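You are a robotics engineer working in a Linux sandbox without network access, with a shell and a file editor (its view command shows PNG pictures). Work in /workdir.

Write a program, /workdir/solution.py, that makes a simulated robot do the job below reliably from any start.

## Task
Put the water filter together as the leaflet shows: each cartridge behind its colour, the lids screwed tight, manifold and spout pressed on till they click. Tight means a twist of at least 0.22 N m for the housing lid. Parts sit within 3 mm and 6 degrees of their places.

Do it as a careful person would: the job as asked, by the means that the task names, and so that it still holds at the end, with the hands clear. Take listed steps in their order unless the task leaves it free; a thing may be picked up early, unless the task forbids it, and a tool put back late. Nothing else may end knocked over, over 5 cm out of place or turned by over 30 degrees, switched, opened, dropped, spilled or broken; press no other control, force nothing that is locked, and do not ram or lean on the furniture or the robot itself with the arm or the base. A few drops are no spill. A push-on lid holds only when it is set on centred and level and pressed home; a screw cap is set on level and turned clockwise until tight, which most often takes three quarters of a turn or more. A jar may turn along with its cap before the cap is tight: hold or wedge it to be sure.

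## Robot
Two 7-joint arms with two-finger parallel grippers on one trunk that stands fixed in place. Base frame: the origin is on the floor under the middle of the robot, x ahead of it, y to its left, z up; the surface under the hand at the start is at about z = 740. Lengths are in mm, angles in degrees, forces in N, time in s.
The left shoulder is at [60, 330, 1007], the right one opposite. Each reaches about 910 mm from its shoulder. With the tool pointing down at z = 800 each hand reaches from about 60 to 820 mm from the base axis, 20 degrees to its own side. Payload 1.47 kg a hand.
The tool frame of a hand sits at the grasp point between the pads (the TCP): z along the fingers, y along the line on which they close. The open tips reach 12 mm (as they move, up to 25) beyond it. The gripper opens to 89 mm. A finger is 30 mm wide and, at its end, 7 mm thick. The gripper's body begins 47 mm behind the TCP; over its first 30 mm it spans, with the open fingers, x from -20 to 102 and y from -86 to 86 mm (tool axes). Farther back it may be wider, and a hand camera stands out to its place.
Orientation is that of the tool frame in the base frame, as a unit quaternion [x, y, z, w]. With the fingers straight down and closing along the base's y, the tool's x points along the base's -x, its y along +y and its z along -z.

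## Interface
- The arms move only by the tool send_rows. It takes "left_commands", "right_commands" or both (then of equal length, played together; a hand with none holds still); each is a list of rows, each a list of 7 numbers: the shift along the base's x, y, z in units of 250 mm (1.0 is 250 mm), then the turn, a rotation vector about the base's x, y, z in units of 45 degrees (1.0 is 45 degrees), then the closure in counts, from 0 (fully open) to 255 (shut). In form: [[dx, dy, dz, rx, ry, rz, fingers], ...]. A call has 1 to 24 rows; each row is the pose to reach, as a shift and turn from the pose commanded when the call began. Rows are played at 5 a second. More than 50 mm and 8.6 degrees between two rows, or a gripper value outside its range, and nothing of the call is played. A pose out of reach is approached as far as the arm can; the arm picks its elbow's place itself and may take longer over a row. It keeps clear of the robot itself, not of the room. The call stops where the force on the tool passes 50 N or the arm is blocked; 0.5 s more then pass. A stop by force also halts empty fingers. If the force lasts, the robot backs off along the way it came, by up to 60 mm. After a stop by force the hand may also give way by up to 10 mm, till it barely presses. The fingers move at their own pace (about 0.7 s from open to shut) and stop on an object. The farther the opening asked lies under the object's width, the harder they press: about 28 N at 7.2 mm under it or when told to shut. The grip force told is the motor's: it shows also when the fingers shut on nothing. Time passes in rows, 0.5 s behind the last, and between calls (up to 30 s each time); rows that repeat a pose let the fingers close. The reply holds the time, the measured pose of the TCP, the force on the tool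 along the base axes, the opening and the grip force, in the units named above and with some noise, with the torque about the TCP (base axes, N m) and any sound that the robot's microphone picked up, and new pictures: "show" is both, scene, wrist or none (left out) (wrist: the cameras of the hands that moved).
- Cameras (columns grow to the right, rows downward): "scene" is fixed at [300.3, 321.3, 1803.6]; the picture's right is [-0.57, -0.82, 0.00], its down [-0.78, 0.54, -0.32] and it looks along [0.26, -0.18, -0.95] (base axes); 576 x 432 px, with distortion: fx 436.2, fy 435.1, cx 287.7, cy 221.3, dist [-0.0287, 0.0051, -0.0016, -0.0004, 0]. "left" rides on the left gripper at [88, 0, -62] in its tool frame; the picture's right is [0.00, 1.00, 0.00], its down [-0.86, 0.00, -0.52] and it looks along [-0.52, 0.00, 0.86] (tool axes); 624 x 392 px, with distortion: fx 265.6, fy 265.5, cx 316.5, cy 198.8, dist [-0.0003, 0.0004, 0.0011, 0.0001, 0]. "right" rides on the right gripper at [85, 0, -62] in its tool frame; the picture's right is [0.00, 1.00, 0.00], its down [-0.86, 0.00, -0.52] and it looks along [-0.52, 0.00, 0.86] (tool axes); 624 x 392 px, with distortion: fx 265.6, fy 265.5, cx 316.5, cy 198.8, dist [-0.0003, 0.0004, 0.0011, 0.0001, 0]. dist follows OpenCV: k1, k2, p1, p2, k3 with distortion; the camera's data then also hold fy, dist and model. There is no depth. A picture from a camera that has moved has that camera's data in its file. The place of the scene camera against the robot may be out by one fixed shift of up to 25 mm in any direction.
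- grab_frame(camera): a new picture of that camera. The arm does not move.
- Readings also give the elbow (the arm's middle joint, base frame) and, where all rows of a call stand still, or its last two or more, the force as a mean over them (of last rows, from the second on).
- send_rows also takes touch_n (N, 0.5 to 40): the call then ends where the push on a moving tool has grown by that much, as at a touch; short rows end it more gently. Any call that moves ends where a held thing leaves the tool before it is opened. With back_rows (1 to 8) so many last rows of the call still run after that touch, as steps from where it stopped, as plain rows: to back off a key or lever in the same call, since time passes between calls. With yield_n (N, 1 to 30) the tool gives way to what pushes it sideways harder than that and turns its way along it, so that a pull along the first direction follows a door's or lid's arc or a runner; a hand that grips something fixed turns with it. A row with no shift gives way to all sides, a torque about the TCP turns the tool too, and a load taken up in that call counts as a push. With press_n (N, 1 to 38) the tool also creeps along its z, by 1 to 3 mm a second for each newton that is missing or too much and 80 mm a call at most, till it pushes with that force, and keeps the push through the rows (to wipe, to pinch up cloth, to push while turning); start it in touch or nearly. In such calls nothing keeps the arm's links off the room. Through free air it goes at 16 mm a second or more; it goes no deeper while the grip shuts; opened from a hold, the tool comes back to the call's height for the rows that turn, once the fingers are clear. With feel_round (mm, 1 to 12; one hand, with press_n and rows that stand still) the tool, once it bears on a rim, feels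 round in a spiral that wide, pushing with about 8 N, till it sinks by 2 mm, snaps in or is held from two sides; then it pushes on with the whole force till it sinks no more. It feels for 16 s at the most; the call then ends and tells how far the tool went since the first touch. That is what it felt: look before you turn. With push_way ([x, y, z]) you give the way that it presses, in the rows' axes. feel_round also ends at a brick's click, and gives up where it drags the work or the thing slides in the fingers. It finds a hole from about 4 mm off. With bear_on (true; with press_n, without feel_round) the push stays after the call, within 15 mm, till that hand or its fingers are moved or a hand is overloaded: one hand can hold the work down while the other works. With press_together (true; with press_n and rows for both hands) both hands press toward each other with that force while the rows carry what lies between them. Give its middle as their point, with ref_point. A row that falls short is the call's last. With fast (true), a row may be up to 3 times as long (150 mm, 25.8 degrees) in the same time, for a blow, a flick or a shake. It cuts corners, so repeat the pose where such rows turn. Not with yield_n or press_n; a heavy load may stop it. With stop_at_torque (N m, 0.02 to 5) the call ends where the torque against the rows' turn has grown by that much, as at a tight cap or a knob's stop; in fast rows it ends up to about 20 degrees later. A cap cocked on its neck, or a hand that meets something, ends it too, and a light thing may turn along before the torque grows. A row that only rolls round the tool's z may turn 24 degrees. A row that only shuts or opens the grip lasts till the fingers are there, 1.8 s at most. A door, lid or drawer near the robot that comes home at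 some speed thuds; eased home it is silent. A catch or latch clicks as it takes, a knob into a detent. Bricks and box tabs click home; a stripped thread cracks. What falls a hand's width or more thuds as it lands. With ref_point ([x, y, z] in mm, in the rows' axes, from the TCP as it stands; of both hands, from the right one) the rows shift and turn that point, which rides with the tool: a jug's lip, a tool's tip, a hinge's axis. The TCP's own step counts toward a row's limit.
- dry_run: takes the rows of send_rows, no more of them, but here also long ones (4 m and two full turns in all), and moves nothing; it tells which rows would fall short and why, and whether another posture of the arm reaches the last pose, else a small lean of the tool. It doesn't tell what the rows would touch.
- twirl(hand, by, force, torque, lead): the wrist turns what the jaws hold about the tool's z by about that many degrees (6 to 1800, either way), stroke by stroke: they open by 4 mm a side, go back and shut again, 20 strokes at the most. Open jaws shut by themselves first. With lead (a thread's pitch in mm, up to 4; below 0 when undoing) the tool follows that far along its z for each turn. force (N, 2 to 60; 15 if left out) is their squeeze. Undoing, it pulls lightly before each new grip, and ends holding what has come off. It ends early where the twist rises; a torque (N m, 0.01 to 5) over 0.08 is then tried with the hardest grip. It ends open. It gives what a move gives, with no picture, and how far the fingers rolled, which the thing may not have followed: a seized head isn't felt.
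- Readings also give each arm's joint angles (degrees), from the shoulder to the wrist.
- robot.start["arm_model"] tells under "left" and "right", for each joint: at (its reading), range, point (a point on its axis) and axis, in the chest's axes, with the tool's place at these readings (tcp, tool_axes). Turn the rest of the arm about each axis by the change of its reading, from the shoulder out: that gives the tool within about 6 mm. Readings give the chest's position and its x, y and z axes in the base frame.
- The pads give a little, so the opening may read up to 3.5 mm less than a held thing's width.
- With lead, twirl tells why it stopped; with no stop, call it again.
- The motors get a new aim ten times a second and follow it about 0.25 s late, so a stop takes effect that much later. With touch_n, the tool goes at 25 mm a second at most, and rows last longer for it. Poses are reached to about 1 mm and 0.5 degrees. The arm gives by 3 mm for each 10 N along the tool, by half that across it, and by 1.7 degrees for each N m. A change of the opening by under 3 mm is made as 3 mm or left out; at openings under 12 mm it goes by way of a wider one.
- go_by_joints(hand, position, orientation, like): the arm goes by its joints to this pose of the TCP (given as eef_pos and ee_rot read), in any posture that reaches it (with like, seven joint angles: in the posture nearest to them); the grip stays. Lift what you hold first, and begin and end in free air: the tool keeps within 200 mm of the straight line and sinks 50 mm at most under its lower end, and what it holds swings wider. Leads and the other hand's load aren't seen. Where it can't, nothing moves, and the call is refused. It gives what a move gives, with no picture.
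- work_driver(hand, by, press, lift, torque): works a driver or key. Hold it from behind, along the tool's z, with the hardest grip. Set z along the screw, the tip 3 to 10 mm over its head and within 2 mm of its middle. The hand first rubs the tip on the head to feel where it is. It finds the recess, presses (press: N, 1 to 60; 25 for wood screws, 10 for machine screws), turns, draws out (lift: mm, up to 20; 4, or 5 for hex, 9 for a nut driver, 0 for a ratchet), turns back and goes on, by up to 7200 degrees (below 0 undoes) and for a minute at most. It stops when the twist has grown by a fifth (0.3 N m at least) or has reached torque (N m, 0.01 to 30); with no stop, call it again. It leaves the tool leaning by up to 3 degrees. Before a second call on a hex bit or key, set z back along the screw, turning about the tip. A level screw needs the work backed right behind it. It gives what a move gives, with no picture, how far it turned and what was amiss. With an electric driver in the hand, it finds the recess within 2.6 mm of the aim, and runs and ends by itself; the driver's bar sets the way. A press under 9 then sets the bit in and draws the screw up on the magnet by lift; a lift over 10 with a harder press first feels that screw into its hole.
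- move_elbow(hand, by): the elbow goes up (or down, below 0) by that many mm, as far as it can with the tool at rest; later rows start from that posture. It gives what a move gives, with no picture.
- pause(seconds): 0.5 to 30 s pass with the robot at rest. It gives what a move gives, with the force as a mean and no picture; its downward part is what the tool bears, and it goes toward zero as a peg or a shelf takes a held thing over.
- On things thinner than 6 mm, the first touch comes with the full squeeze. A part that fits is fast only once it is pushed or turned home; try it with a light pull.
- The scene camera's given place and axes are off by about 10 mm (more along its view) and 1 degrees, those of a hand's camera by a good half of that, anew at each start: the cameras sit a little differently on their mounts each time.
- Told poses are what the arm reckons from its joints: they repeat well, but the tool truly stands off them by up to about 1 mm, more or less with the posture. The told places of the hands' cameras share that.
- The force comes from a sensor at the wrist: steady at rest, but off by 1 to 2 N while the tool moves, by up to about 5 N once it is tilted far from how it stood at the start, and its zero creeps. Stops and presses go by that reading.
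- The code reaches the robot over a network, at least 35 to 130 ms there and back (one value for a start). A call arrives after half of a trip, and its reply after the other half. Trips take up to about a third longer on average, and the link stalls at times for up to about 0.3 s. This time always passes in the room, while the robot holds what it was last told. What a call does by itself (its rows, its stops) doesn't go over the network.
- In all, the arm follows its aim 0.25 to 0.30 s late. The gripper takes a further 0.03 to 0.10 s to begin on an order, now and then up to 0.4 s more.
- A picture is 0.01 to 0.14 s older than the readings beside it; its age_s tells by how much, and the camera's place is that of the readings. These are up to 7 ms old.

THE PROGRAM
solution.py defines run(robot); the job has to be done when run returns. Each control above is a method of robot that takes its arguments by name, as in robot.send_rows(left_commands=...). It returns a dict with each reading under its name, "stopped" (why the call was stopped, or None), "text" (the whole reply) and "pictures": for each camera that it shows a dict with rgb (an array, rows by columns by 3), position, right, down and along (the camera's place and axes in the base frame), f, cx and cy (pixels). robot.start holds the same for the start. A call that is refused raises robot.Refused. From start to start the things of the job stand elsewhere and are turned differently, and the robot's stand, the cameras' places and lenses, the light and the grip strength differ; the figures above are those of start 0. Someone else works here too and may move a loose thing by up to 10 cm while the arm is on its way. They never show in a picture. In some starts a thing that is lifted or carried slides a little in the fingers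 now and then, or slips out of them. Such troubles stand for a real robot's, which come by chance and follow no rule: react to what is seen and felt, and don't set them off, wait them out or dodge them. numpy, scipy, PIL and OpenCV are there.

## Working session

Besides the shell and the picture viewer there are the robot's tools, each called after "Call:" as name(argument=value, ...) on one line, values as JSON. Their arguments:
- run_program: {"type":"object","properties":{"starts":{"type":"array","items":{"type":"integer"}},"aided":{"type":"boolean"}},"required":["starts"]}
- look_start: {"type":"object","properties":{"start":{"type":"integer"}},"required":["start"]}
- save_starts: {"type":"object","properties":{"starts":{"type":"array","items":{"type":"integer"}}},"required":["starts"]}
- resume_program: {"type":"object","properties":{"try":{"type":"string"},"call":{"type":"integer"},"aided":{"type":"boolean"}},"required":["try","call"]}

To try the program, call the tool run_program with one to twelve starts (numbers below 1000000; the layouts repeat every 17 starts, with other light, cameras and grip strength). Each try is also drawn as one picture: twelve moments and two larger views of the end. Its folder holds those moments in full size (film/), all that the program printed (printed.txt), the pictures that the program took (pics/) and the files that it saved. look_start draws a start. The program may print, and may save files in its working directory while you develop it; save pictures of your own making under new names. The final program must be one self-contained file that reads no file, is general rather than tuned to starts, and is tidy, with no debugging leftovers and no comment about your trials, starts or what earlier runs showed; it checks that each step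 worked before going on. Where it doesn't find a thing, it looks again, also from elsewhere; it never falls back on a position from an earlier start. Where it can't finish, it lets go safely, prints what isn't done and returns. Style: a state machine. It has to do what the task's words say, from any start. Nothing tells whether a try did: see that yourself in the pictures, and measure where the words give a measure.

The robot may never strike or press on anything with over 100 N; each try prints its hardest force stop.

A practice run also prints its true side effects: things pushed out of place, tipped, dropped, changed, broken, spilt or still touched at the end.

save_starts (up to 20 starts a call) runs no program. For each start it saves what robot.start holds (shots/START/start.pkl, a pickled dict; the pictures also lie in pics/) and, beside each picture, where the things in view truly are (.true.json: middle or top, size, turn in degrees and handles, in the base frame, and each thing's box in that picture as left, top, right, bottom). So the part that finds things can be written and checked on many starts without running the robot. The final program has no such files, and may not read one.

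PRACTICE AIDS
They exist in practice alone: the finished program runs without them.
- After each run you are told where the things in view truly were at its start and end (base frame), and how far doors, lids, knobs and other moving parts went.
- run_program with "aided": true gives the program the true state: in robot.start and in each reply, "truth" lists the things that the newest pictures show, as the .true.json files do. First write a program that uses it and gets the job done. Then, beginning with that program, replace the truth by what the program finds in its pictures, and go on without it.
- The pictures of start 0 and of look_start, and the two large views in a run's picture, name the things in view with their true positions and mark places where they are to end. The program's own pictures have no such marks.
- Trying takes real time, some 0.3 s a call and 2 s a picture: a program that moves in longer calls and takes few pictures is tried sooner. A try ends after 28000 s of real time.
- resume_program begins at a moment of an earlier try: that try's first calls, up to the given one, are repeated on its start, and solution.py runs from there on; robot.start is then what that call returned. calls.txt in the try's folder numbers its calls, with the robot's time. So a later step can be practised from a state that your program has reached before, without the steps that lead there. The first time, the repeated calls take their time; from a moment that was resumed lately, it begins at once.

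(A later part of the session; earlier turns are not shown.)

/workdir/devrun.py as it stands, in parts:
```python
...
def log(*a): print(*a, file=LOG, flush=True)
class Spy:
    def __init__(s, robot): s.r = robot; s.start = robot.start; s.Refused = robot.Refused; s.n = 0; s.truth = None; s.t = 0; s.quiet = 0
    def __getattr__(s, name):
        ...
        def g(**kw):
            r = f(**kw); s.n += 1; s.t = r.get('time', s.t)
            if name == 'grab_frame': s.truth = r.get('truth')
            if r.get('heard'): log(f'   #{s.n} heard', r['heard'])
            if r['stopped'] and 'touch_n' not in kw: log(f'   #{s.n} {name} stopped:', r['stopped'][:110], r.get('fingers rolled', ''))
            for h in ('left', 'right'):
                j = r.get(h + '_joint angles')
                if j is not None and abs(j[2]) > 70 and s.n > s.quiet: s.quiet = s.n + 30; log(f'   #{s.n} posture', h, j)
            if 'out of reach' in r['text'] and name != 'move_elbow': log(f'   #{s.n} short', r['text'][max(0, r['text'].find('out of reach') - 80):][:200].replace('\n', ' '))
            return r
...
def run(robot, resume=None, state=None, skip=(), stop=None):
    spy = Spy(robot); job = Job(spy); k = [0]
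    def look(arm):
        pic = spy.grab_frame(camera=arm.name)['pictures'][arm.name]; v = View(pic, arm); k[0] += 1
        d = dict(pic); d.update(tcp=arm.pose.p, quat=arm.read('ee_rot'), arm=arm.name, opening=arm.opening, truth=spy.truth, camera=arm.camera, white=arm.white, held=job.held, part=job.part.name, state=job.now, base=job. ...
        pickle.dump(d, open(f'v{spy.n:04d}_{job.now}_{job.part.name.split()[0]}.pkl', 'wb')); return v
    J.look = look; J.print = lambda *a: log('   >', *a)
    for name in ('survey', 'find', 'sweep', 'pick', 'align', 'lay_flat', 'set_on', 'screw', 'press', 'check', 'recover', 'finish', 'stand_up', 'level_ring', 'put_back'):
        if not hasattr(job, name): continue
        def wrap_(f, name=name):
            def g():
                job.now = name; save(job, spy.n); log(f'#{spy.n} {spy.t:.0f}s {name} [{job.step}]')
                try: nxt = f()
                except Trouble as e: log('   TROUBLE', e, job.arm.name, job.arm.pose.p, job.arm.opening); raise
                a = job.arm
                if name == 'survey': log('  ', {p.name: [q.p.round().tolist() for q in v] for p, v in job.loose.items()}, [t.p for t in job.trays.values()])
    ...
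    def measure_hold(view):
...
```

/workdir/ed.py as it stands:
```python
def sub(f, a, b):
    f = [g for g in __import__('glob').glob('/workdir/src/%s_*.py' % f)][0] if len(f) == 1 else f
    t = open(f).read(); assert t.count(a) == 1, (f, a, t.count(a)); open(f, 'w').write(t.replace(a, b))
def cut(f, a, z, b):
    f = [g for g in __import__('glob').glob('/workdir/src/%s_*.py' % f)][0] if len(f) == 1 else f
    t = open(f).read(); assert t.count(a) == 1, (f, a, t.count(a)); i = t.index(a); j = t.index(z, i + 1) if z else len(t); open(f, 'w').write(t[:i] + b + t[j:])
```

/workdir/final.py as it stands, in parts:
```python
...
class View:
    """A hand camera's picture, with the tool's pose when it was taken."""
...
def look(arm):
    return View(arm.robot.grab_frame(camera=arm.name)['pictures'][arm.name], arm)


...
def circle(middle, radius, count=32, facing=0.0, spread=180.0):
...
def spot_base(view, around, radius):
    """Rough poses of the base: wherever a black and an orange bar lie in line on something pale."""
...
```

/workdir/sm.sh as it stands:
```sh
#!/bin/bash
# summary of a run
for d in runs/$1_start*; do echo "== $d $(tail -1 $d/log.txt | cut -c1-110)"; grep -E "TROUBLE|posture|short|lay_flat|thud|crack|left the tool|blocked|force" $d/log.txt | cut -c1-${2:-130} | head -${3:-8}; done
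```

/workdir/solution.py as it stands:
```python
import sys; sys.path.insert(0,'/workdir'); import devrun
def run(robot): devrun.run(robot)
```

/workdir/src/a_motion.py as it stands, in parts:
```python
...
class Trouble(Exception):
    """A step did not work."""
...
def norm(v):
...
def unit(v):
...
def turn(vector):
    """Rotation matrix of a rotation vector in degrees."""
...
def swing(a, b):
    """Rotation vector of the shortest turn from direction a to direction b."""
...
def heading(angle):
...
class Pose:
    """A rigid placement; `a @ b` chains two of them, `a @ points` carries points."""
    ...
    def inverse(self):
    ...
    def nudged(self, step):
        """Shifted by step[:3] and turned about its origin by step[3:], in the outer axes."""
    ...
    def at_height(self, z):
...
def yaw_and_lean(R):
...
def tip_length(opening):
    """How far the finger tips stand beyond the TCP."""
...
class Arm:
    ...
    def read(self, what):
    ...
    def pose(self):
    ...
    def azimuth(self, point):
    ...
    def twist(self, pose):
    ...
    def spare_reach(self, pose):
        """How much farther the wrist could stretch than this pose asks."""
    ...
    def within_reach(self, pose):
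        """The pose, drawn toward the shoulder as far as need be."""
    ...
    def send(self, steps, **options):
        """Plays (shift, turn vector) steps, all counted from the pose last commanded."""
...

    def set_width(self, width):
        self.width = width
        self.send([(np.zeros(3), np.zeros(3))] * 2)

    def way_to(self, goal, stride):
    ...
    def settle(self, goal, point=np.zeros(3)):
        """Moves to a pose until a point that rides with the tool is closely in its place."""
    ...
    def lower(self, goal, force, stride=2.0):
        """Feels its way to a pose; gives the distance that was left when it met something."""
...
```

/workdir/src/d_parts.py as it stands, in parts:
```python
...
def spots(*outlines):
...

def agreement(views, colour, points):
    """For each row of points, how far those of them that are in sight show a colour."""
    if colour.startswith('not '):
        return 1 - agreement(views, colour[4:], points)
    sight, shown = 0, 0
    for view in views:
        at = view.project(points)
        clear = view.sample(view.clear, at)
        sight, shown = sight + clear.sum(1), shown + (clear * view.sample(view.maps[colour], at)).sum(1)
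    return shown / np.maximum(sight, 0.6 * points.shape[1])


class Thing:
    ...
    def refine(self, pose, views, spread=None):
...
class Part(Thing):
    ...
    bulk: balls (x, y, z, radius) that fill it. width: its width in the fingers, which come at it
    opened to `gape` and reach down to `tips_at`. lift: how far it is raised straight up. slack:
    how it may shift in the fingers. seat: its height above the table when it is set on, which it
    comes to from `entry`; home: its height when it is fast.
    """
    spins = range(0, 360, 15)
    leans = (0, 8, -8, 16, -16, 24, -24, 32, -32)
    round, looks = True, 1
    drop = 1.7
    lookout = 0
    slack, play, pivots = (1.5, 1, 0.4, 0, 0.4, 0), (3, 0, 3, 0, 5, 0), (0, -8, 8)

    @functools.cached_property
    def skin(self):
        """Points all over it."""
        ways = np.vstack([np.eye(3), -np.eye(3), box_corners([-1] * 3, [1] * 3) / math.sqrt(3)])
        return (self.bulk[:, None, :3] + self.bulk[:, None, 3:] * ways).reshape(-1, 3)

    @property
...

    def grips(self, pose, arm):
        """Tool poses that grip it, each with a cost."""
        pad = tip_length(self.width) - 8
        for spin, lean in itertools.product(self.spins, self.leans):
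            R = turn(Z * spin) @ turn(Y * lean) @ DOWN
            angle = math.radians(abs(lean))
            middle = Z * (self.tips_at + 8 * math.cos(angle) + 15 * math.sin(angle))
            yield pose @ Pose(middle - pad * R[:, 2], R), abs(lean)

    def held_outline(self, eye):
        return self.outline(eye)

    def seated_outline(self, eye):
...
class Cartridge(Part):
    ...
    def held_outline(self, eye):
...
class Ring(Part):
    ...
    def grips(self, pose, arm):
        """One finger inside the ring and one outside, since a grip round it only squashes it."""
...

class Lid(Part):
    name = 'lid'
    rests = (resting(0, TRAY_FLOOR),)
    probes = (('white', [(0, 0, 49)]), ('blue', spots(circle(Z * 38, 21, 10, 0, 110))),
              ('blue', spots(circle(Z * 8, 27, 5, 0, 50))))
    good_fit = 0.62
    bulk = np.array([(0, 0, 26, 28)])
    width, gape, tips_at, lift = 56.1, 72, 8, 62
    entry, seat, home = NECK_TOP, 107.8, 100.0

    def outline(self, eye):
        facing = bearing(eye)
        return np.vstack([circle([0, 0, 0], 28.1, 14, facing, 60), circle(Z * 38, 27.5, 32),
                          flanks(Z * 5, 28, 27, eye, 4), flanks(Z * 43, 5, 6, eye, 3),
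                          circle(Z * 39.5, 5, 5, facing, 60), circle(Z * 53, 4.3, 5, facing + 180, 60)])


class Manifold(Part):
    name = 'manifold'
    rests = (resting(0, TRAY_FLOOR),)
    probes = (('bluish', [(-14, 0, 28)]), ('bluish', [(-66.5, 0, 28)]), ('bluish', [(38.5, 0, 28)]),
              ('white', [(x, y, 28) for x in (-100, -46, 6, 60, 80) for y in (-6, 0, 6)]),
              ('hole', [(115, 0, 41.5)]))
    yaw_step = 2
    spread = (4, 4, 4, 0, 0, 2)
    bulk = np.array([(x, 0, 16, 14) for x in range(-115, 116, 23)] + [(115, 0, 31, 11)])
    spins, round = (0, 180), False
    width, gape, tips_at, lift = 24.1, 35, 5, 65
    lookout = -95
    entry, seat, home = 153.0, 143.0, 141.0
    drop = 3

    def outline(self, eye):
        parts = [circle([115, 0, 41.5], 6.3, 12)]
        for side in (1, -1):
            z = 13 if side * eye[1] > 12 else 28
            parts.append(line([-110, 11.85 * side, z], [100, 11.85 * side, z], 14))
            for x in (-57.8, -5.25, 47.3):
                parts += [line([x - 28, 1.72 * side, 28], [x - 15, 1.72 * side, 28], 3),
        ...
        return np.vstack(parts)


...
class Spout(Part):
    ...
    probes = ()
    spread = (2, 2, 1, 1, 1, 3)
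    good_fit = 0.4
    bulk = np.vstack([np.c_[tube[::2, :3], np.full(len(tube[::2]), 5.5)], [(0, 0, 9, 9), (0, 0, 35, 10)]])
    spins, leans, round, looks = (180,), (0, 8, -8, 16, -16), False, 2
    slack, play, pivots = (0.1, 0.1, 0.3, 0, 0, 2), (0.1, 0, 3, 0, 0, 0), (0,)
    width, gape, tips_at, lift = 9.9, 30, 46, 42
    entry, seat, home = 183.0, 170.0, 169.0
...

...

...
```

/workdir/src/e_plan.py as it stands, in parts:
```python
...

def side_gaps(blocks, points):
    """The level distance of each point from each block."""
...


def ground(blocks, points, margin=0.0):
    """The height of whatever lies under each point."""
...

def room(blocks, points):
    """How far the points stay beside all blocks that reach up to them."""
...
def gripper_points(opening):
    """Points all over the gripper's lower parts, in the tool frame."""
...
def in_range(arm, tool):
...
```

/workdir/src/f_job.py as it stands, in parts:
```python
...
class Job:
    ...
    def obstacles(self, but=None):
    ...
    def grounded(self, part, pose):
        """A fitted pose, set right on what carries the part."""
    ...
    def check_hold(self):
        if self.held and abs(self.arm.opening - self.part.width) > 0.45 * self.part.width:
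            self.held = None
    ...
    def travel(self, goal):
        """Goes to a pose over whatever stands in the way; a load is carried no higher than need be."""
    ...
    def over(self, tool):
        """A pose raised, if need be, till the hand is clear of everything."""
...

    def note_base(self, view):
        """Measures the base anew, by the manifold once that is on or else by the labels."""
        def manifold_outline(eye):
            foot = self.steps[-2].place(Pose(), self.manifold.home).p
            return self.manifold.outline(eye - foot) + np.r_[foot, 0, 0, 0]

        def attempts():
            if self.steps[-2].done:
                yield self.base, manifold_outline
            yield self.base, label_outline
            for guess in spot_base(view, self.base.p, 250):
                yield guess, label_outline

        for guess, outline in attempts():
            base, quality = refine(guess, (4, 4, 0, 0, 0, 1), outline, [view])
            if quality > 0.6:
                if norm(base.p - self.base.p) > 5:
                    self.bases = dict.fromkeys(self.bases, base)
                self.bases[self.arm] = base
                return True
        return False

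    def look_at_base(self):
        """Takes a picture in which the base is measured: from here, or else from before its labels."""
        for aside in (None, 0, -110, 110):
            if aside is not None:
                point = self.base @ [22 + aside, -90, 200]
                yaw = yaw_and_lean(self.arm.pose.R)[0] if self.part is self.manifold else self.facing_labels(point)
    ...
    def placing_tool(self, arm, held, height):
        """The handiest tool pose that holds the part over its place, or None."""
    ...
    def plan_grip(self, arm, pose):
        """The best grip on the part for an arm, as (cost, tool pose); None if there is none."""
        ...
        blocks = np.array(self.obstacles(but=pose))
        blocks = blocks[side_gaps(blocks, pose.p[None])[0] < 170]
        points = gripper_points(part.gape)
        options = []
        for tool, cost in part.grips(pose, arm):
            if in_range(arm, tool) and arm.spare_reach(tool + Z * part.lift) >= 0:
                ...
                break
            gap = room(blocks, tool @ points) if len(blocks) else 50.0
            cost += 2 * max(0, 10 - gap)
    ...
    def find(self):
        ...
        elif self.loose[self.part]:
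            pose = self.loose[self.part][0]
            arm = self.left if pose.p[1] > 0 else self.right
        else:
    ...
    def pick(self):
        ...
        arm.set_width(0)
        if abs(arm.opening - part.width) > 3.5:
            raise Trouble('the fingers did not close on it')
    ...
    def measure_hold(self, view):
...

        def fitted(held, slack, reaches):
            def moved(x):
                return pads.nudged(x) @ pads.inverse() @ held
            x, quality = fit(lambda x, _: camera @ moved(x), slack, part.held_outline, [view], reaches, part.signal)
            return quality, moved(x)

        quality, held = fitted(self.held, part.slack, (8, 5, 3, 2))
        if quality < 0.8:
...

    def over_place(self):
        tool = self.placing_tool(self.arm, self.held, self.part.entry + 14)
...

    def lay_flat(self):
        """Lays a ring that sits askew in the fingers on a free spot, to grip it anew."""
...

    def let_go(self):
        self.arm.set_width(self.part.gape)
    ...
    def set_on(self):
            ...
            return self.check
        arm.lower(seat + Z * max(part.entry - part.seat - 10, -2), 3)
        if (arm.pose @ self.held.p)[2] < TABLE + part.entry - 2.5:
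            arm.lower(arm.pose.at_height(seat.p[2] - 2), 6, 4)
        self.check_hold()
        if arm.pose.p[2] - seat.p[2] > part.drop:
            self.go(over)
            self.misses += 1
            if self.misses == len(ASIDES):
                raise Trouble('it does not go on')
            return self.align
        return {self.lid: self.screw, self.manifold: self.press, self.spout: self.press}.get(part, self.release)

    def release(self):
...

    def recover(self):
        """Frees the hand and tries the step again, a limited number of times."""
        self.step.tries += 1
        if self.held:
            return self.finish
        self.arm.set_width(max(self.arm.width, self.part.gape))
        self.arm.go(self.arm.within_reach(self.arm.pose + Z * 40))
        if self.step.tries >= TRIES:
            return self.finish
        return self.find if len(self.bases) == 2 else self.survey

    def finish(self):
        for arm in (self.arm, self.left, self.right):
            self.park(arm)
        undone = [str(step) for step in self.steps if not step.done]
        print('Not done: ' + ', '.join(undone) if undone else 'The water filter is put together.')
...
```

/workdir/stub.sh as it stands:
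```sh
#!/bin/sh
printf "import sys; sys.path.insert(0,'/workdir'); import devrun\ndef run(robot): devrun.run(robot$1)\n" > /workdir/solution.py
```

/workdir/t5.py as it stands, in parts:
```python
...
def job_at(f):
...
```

```bash
cd /workdir && awk '/pick \[lid on housing 1/{p=1} p' runs/033_start12/log.txt | head -24 | cut -c1-150; python - <<'E'
from t5 import *
for f in sorted(glob.glob('runs/033_start12/j02[6-9]*')):
    j=job_at(f); a=j.arm; print(f[17:],a.name,a.pose.p,round(a.twist(a.pose)),yaw_and_lean(a.pose.R)[1].round(1),a.force,a.read('joint angles'))
E
```

```text
#242 349s pick [lid on housing 1]
   tool [ 526.  -126.1  775.2] lean [ 0. -0.  0.] twist 29 opening 55.9 held [ 0.4  0.  30.9]
#252 363s align [lid on housing 1]
   hold [ 1.1  0.6 29.3] d [ 0.7  0.6 -1.6] [ 0.   0.8 -0. ] before err [0.3 0.  0.9] tilt 0.1/0 after err [-0.2  0.5  2.5] tilt 0.9/0 0.65
#259 372s set_on [lid on housing 1]
   foot [-0.2 -0.8 14. ]
#263 378s align [lid on housing 1]
   hold [ 1.5  0.5 29.3] d [ 0.4 -0.1  0. ] [ 0.   0.5 -0. ] before err [-0.   0.3  2.1] tilt 0.1/0 after err [-0.2  0.2  2.1] tilt 0.6/0 0.79
#270 385s set_on [lid on housing 1]
   foot [-0.5 -0.7 13.6]
#273 389s align [lid on housing 1]
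   hold [ 1.9  0.5 29.4] d [0.4 0.1 0. ] [0.  0.2 0. ] before err [-0.1  0.2  2. ] tilt 0.2/1 after err [-0.3  0.2  1.9] tilt 0.3/1 0.77
#277 393s set_on [lid on housing 1]
   foot [ 2.6  0.1 14.5]
#281 398s align [lid on housing 1]
   hold [ 1.9  0.5 29.3] d [ 0. -0. -0.] [-0.   0.2  0. ] before err [-0.4  0.3  2.3] tilt 0.3/1 after err [-0.3  0.2  2.3] tilt 0.2/1 0.72
#288 405s set_on [lid on housing 1]
   foot [-4.4 -1.6  7.8]
#291 409s align [lid on housing 1]
   hold [ 3.3  1.  29.1] d [ 1.4  0.5 -0.2] [-0. -0.  0.] before err [0.3 1.  5.2] tilt 2.1/8 after err [-1.2  1.2  5.4] tilt 2.1/8 0.44
   hold [ 3.1  0.4 29. ] d [-0.3 -0.6 -0.1] [0.  0.2 0. ] before err [-1.3  0.5  1.7] tilt 0.4/1 after err [-0.8 -0.   1.8] tilt 0.2/1 0.69
#304 426s set_on [lid on housing 1]
   foot [ 0.6  1.1 15.5]
#306 428s align [lid on housing 1]
j0263_align.pk left [569.7 197.4 891.1] 30 [ 0.3 -1.   0. ] [-0.1 -0.1 -0.3] [-5.2, 15.7, 21.5, 111.6, -7.8, 53.2, -144.4]
j0270_set_on.pk left [570.6 198.6 890.9] 30 [ 0.4 -1.8  0. ] [-0.1  0.  -0.2] [-5.2, 15.4, 21.4, 112.1, -8.1, 52.2, -144.3]
j0273_align.pk left [570.1 197.3 890.7] 30 [ 0.5 -1.3  0. ] [-0.1  0.  -0.3] [-5.1, 15.6, 21.5, 111.7, -8.3, 52.9, -144.0]
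j0277_set_on.pk left [569.9 198.1 891.1] 30 [ 0.6 -2.   0. ] [-0.1 -0.1 -0.2] [-5.1, 15.1, 21.4, 112.5, -8.5, 51.9, -143.3]
j0281_align.pk left [571.  198.3 891.7] 30 [ 0.4 -2.   0. ] [-0.1  0.1 -0.1] [-5.3, 15.2, 21.6, 112.4, -8.2, 51.8, -143.9]
j0288_set_on.pk left [566.9 198.  892.2] 31 [ 0.8 -2.3  0. ] [-0.1  0.1  0. ] [-5.2, 14.4, 21.6, 113.4, -8.5, 51.5, -143.0]
j0291_align.pk left [564.3 195.8 885. ] 31 [ 1.9 -1.8  0. ] [ -0.3  -3.  -14.7] [-4.4, 15.0, 21.5, 113.6, -10.0, 51.5, -141.5]
```

```bash
cd /workdir && python - <<'E'
from ed import *
sub('b', "    return View(arm.robot.grab_frame(camera=arm.name)['pictures'][arm.name], arm)",
 '''    """A picture, taken after a still row so that the arm is at rest."""
    return View(arm.stay(show='wrist')['pictures'][arm.name], arm)''')
sub('a', "    def set_width(self, width):\n        self.width = width\n        self.send([(np.zeros(3), np.zeros(3))] * 2)\n",
 "    def stay(self, rows=1, **options):\n        return self.send([(np.zeros(3), np.zeros(3))] * rows, **options)\n\n    def set_width(self, width):\n        self.width = width\n        self.stay(2)\n")
sub('devrun.py', "pic = spy.grab_frame(camera=arm.name)['pictures'][arm.name]", "pic = arm.stay(show='wrist')['pictures'][arm.name]")
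sub('devrun.py', "if name == 'grab_frame': s.truth", "if r.get('pictures'): s.truth")
sub('devrun.py', "if r.get('heard'): log(f'   #{s.n} heard', r['heard'])", "if r.get('heard'): log(f'   #{s.n} heard', r['heard'], s.f)\n            s.f = (r.get('left_ft_force'), r.get('right_ft_force'))\n            if 'feel_round' in kw: log('   felt', {k: v for k, v in r.items() if not k.startswith(('left', 'right', 'chest', 'pict', 'text', 'truth'))})")
sub('devrun.py', "s.quiet = 0", "s.quiet = 0; s.f = 0")
sub('devrun.py', "'lay_flat'", "'put_down'")
sub('sm.sh', "lay_flat", "put_down \\\\[")
# parts
sub('d', "    def grips(self, pose, arm):\n        \"\"\"Tool poses", "    def grips(self, pose, arm, blocks):\n        \"\"\"Tool poses")
cut('d', "    def grips(self, pose, arm):\n        \"\"\"One finger", "class Lid", '''    def grips(self, pose, arm, blocks):
        """One finger inside the ring and one outside, since a grip round it only squashes it."""
        normal, half = pose.R[:, 2], self.gape / 2
        inward = heading(arm.azimuth(pose.p) + 180)
        ups = [normal] + [unit(Z + inward * slope) for slope in (0.07, 0.15, 0.3, 0.45)]
        ups += [unit(normal + Z), Z] if pose.tilt > 5 else []
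        sole = list(itertools.product(np.linspace(-15, 15, 7), np.linspace(-half - 7, half + 7, 9), [0]))
        wall = pose @ spots(circle([0, 0, 0], self.radius, 120))
        for spin, up, aside in itertools.product(self.spins, ups, (0, 5, -5, 9, -9)):
            across = unit(np.cross(up, pose.R @ heading(spin + 90)))
            R = np.c_[np.cross(up, across), across, -up]
            tips = Pose(pose @ (24 * heading(spin)) + aside * R[:, 0] - 4.5 * up, R)
            points = tips @ sole
            tips += up * max(0, np.max(ground(blocks, points, 2) - points[:, 2]) / up[2])
            x, y, z = np.abs(tips.inverse() @ wall).T
            cover = np.clip(2.2 + (wall - tips.p) @ up, 0, 4.4) / 4.4
            gripped = cover[(x < 15) & (y < half)].sum() / 23
            trodden = cover[(x < 18.5) & (y > half - 3.2) & (y < half + 10.5)].sum()
            twisted = abs(math.degrees(math.asin(across @ normal)))
            if gripped > 0.3 and trodden < 0.2 and twisted < 22:
                cost = 40 * (1 - gripped) + twisted + norm(swing(up, normal))
                for half_turn in (0, 180):
                    yield tips @ Pose(Z * -tip_length(self.gape), turn(Z * half_turn)), cost

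    def is_gripped(self, opening):
        return 2.5 < opening < 12


''')
sub('d', "x, y, z = np.abs(tips.inverse() @ wall).T", "x, y, _ = np.abs(tips.inverse() @ wall).T")
sub('d', "    def held_outline(self, eye):\n        return self.outline(eye)\n", "    def is_gripped(self, opening):\n        return abs(opening - self.width) < 3.5\n\n    def held_outline(self, eye):\n        return self.outline(eye)\n")
sub('d', "    lookout = 0\n", "    lookout = (0, 0, 0)\n")
sub('d', "    lookout = -95\n", "    lookout = (-45, -95, 0)\n")
sub('d', "    drop = 1.7\n", "    drop = 2.1\n")
sub('d', "(1.5, 1, 0.4, 0, 0.4, 0), (3, 0, 3, 0, 5, 0), (0, -8, 8)", "(1.5, 1, 1, 0, 0, 0), (3, 0, 3, 0, 5, 0), (0, -8, 8)")
sub('d', "spins, leans, round, looks = (180,),", "spins, leans, round, looks = (0,),")
sub('d', "    slack, play, pivots = (0.1, 0.1, 0.3, 0, 0, 2), (0.1, 0, 3, 0, 0, 0), (0,)\n", "    lookout = (0, 0, 20)\n")
sub('d', "    spread = (2, 2, 1, 1, 1, 3)\n", "    spread = (2, 2, 0.3, 1, 1, 3)\n")
cut('d', "\n    def held_outline(self, eye):\n        \"\"\"The top of the tube", None, "")
# move keeping-clear helpers before the parts
t = open('src/e_plan.py').read(); i, j = t.index('def side_gaps'), t.index('def room')
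helpers = t[i:j]; open('src/e_plan.py', 'w').write(t[:i] + t[j:])
sub('d', "def agreement(", helpers + "def agreement(")
# job
sub('f', "part.grips(pose, arm)", "part.grips(pose, arm, blocks)")
sub('f', "        blocks = blocks[side_gaps(blocks, pose.p[None])[0] < 170]\n", "        gaps = side_gaps(blocks, pose.p[None])[0]\n        blocks = blocks[gaps <= max(170, gaps.min())]\n")
sub('f', "room(blocks, tool @ points) if len(blocks) else 50.0", "room(blocks, tool @ points)")
sub('f', "if self.held and abs(self.arm.opening - self.part.width) > 0.45 * self.part.width:", "if self.held and self.arm.opening < 2:")
sub('f', "if abs(arm.opening - part.width) > 3.5:", "if not part.is_gripped(arm.opening):")
cut('f', "    def note_base(self, view):", "    def look_at_base", '''    def note_base(self, view):
        """Measures the base anew, by the parts that the next one is set on or else by the labels."""
        below = {self.manifold: self.lid, self.spout: self.manifold}.get(self.part)
        feet = [step.place(Pose(), below.home).p for step in self.steps if step.part is below]

        def supports(eye):
            return np.vstack([below.outline(eye - foot) + np.r_[foot, 0, 0, 0] for foot in feet])

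        def attempts():
            if below:
                yield self.base, supports, below.signal
            yield self.base, label_outline, 'rgb'
            for guess in spot_base(view, self.base.p, 250):
                yield guess, label_outline, 'rgb'

        for guess, outline, signal in attempts():
            base, quality = refine(guess, (4, 4, 0, 0, 0, 1), outline, [view], signal=signal)
            if quality > 0.6:
                if norm(base.p - self.base.p) > 5:
                    self.bases = dict.fromkeys(self.bases, base)
                self.bases[self.arm] = base
                return True
        return False

''')
sub('f', "point = self.base @ [22 + aside, -90, 200]", "point = self.base @ [22 + aside, -135 if self.part is self.manifold else -50, 200]")
sub('f', "            pose = self.loose[self.part][0]\n", "            pose = self.loose[self.part][-1]\n")
cut('f', "        quality, held = fitted(self.held, part.slack", "    def over_place", '''        quality, held = fitted(self.held, part.slack)
        if quality < 0.8:
            for slide, angle in itertools.product(range(0, 21, 4), (0, -8, 8)):
                slid = pads.nudged(np.r_[-slide * self.held.R[:, 2], 0, angle, 0]) @ pads.inverse() @ self.held
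                option = fitted(slid, np.maximum(part.slack, (1, 0, 3, 0, 5 if angle else 0, 0)))
                if option[0] - 0.12 - 0.01 * abs(angle) > quality:
                    quality, held = option[0] - 0.12 - 0.01 * abs(angle), option[1]
        if part is self.ring or norm(held.p - self.held.p) > 1.6:
            self.held = held
        return quality

    def align(self):
        """Brings the part just over its place, by a picture that shows both."""
        arm, part = self.arm, self.part
        if part is self.ring and (self.measure_hold(look(arm)) < 0.3 or norm(swing(self.held.R[:, 2], -Z)) > 12
                                  or not self.placing_tool(arm, self.held, part.entry + 14)):
            return self.put_down
        tool = self.over_place()
        for _ in range(4):
            self.travel(tool + self.base.R @ part.lookout)
            view = self.look_at_base()
            if part is not self.spout:
                self.measure_hold(view)
            tool, last = self.over_place(), tool
            if norm(tool.p - last.p) < 4:
                break
        self.travel(tool + Z * part.lookout[2])
        arm.settle(tool + ASIDES[self.misses] + Z * (part.lookout[2] - 4), self.held.p)
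        self.check_hold()
        return self.set_on

''')
sub('f', "        def fitted(held, slack, reaches):", "        def fitted(held, slack):")
sub('f', "part.held_outline, [view], reaches, part.signal)", "part.held_outline, [view], (8, 5, 3, 2),\n                             part.signal)")
sub('d', "    slack, play, pivots = (1.5, 1, 1, 0, 0, 0), (3, 0, 3, 0, 5, 0), (0, -8, 8)", "    slack = (1.5, 1, 1, 0, 0, 0)")
cut('f', "    def lay_flat(self):", "    def let_go", '''    def free_spot(self):
        """A tool pose that stands the part on a roomy spot where it is easy to grip again, or None."""
        arm, blocks = self.arm, np.array(self.obstacles())
        places = [tray @ [x, y, TRAY_FLOOR - TABLE] for tray in self.trays.values()
                  for x, y in itertools.product(range(-90, 91, 30), repeat=2)]
        places += [self.base @ [x, 115, 0] for x in range(-120, 121, 30)]
        tall = blocks[blocks[:, 6] > TRAY_FLOOR]

        def worth(place):
            return (min(side_gaps(tall, place[None]).min(), 60) - 0.02 * norm(place - arm.pose.p)
                    + min(0, arm.spare_reach(Pose(place + Z * 60, DOWN)) - 30))

        points = np.vstack([gripper_points(self.part.gape), self.held @ self.part.skin])
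        for place in sorted(places, key=worth, reverse=True)[:40]:
            tools = [Pose(place, self.base.R @ turn(Z * spin)) @ self.held.inverse() for spin in range(0, 360, 30)]
            for tool in sorted(tools, key=lambda tool: abs(arm.twist(tool) - 90)):
                tool += Z * (place[2] - np.min((tool @ points)[:, 2]))
                if in_range(arm, tool + Z * 30) and room(blocks, tool @ points) > 8:
                    return tool
        return None

    def put_down(self):
        """Puts the part down on a free spot, to grip it anew."""
        tool = self.free_spot()
        if not tool:
            raise Trouble('there is no place to put it down')
        self.travel(tool + Z * 22)
        self.arm.lower(tool + Z * -3, 2)
        self.loose[self.part].append(self.grounded(self.part, self.arm.pose @ self.held))
        self.let_go()
        self.shunned = []
        self.step.tries += 0.5
        return self.find if self.step.tries < TRIES else self.finish

''')
cut('f', "        arm.lower(seat + Z * max(part.entry", "        return {self.lid: self.screw", '''        arm.lower(seat + Z * max(part.entry - part.seat - 10, -2), 3)
        if part is self.spout and arm.pose.p[2] - seat.p[2] > part.drop:
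            arm.stay(3, press_n=8, feel_round=5)
        if (arm.pose @ self.held.p)[2] < TABLE + part.entry - 2.5:
            arm.lower(arm.pose.at_height(seat.p[2] - 2), 6, 4)
        self.check_hold()
        if arm.pose.p[2] - seat.p[2] > part.drop and arm.go(arm.pose.at_height(over.p[2]), 3, touch_n=7):
            self.misses += 1
            if self.misses == len(ASIDES):
                raise Trouble('it does not go on')
            return self.align
''')
cut('f', "    def recover(self):", "    def finish", '''    def recover(self):
        """Frees the hand and tries the step again, a limited number of times."""
        self.step.tries += 1
        if self.step.tries >= TRIES + 2:
            return self.finish
        if not self.held:
            self.arm.set_width(max(self.arm.width, self.part.gape))
        self.arm.go(self.arm.within_reach(self.arm.pose + Z * 40), 5, touch_n=8)
        if self.held:
            return self.put_down
        if self.step.tries >= TRIES:
            return self.finish
        return self.find if len(self.bases) == 2 else self.survey

''')
E
cat > t6.py <<'E'
from t5 import *
for r,pat in (('033_start10','j01[6-9]*_pick'),('033_start13','j02*_pick'),('033_start2','j01[5-6]*_pick')):
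    f=sorted(glob.glob(f'runs/{r}/{pat}.pk'))[-1]; j=job_at(f)
    for p in j.loose[j.ring]:
        t=time.time(); G=[j.plan_grip(a,p) for a in (j.left,j.right)]
        print(r,p.p.round(),round(p.tilt),[g and (round(g[0]),yaw_and_lean(g[1].R)[1].round(),(g[1].inverse()@p.p).round(1)) for g in G], round(time.time()-t,1))
E
python t6.py; ./stub.sh ", resume='033_start11'"; grep "find \[spout" runs/033_start11/log.txt
```

```text
033_start10 [630. 459. 755.] 24 [(95, array([  4., -16.,   0.]), array([-9.7, 22.7, 28.4])), None] 0.2
033_start10 [394. 496. 747.] 6 [(30, array([ 0., -0.,  0.]), array([ 0., 24., 23.])), None] 0.2
033_start13 [805. 370. 742.] 0 [(31, array([ 0., -4.,  0.]), array([-0. , 24. , 23.5])), None] 0.2
033_start2 [632. 212. 753.] 23 [(24, array([22., -2.,  0.]), array([  0. , -24. ,  23.4])), (24, array([22., -2.,  0.]), array([-0. , 24. , 23.4]))] 0.4
033_start2 [671. 499. 742.] 21 [None, None] 0.2
#407 780s find [spout]
```

```bash
cd /workdir && ls && wc -l src/*.py && cat solution.py
```

```text
__pycache__
ba.py
bm.py
build.py
collect.py
dev.py
devrun.py
ed.py
final.py
fit0.py
geo.py
lib0.py
lib1.py
log.txt
main0.py
pics
rs.py
runs
shots
show.py
sm.sh
solution.py
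src
start0
stub.sh
t.py
t2.py
t3.py
t4.py
t5.py
t6.py
tmp
  261 src/a_motion.py
  197 src/b_vision.py
   88 src/c_base.py
  328 src/d_parts.py
   61 src/e_plan.py
  619 src/f_job.py
 1554 total
import sys; sys.path.insert(0,'/workdir'); import devrun
def run(robot): devrun.run(robot, resume='033_start11')
```

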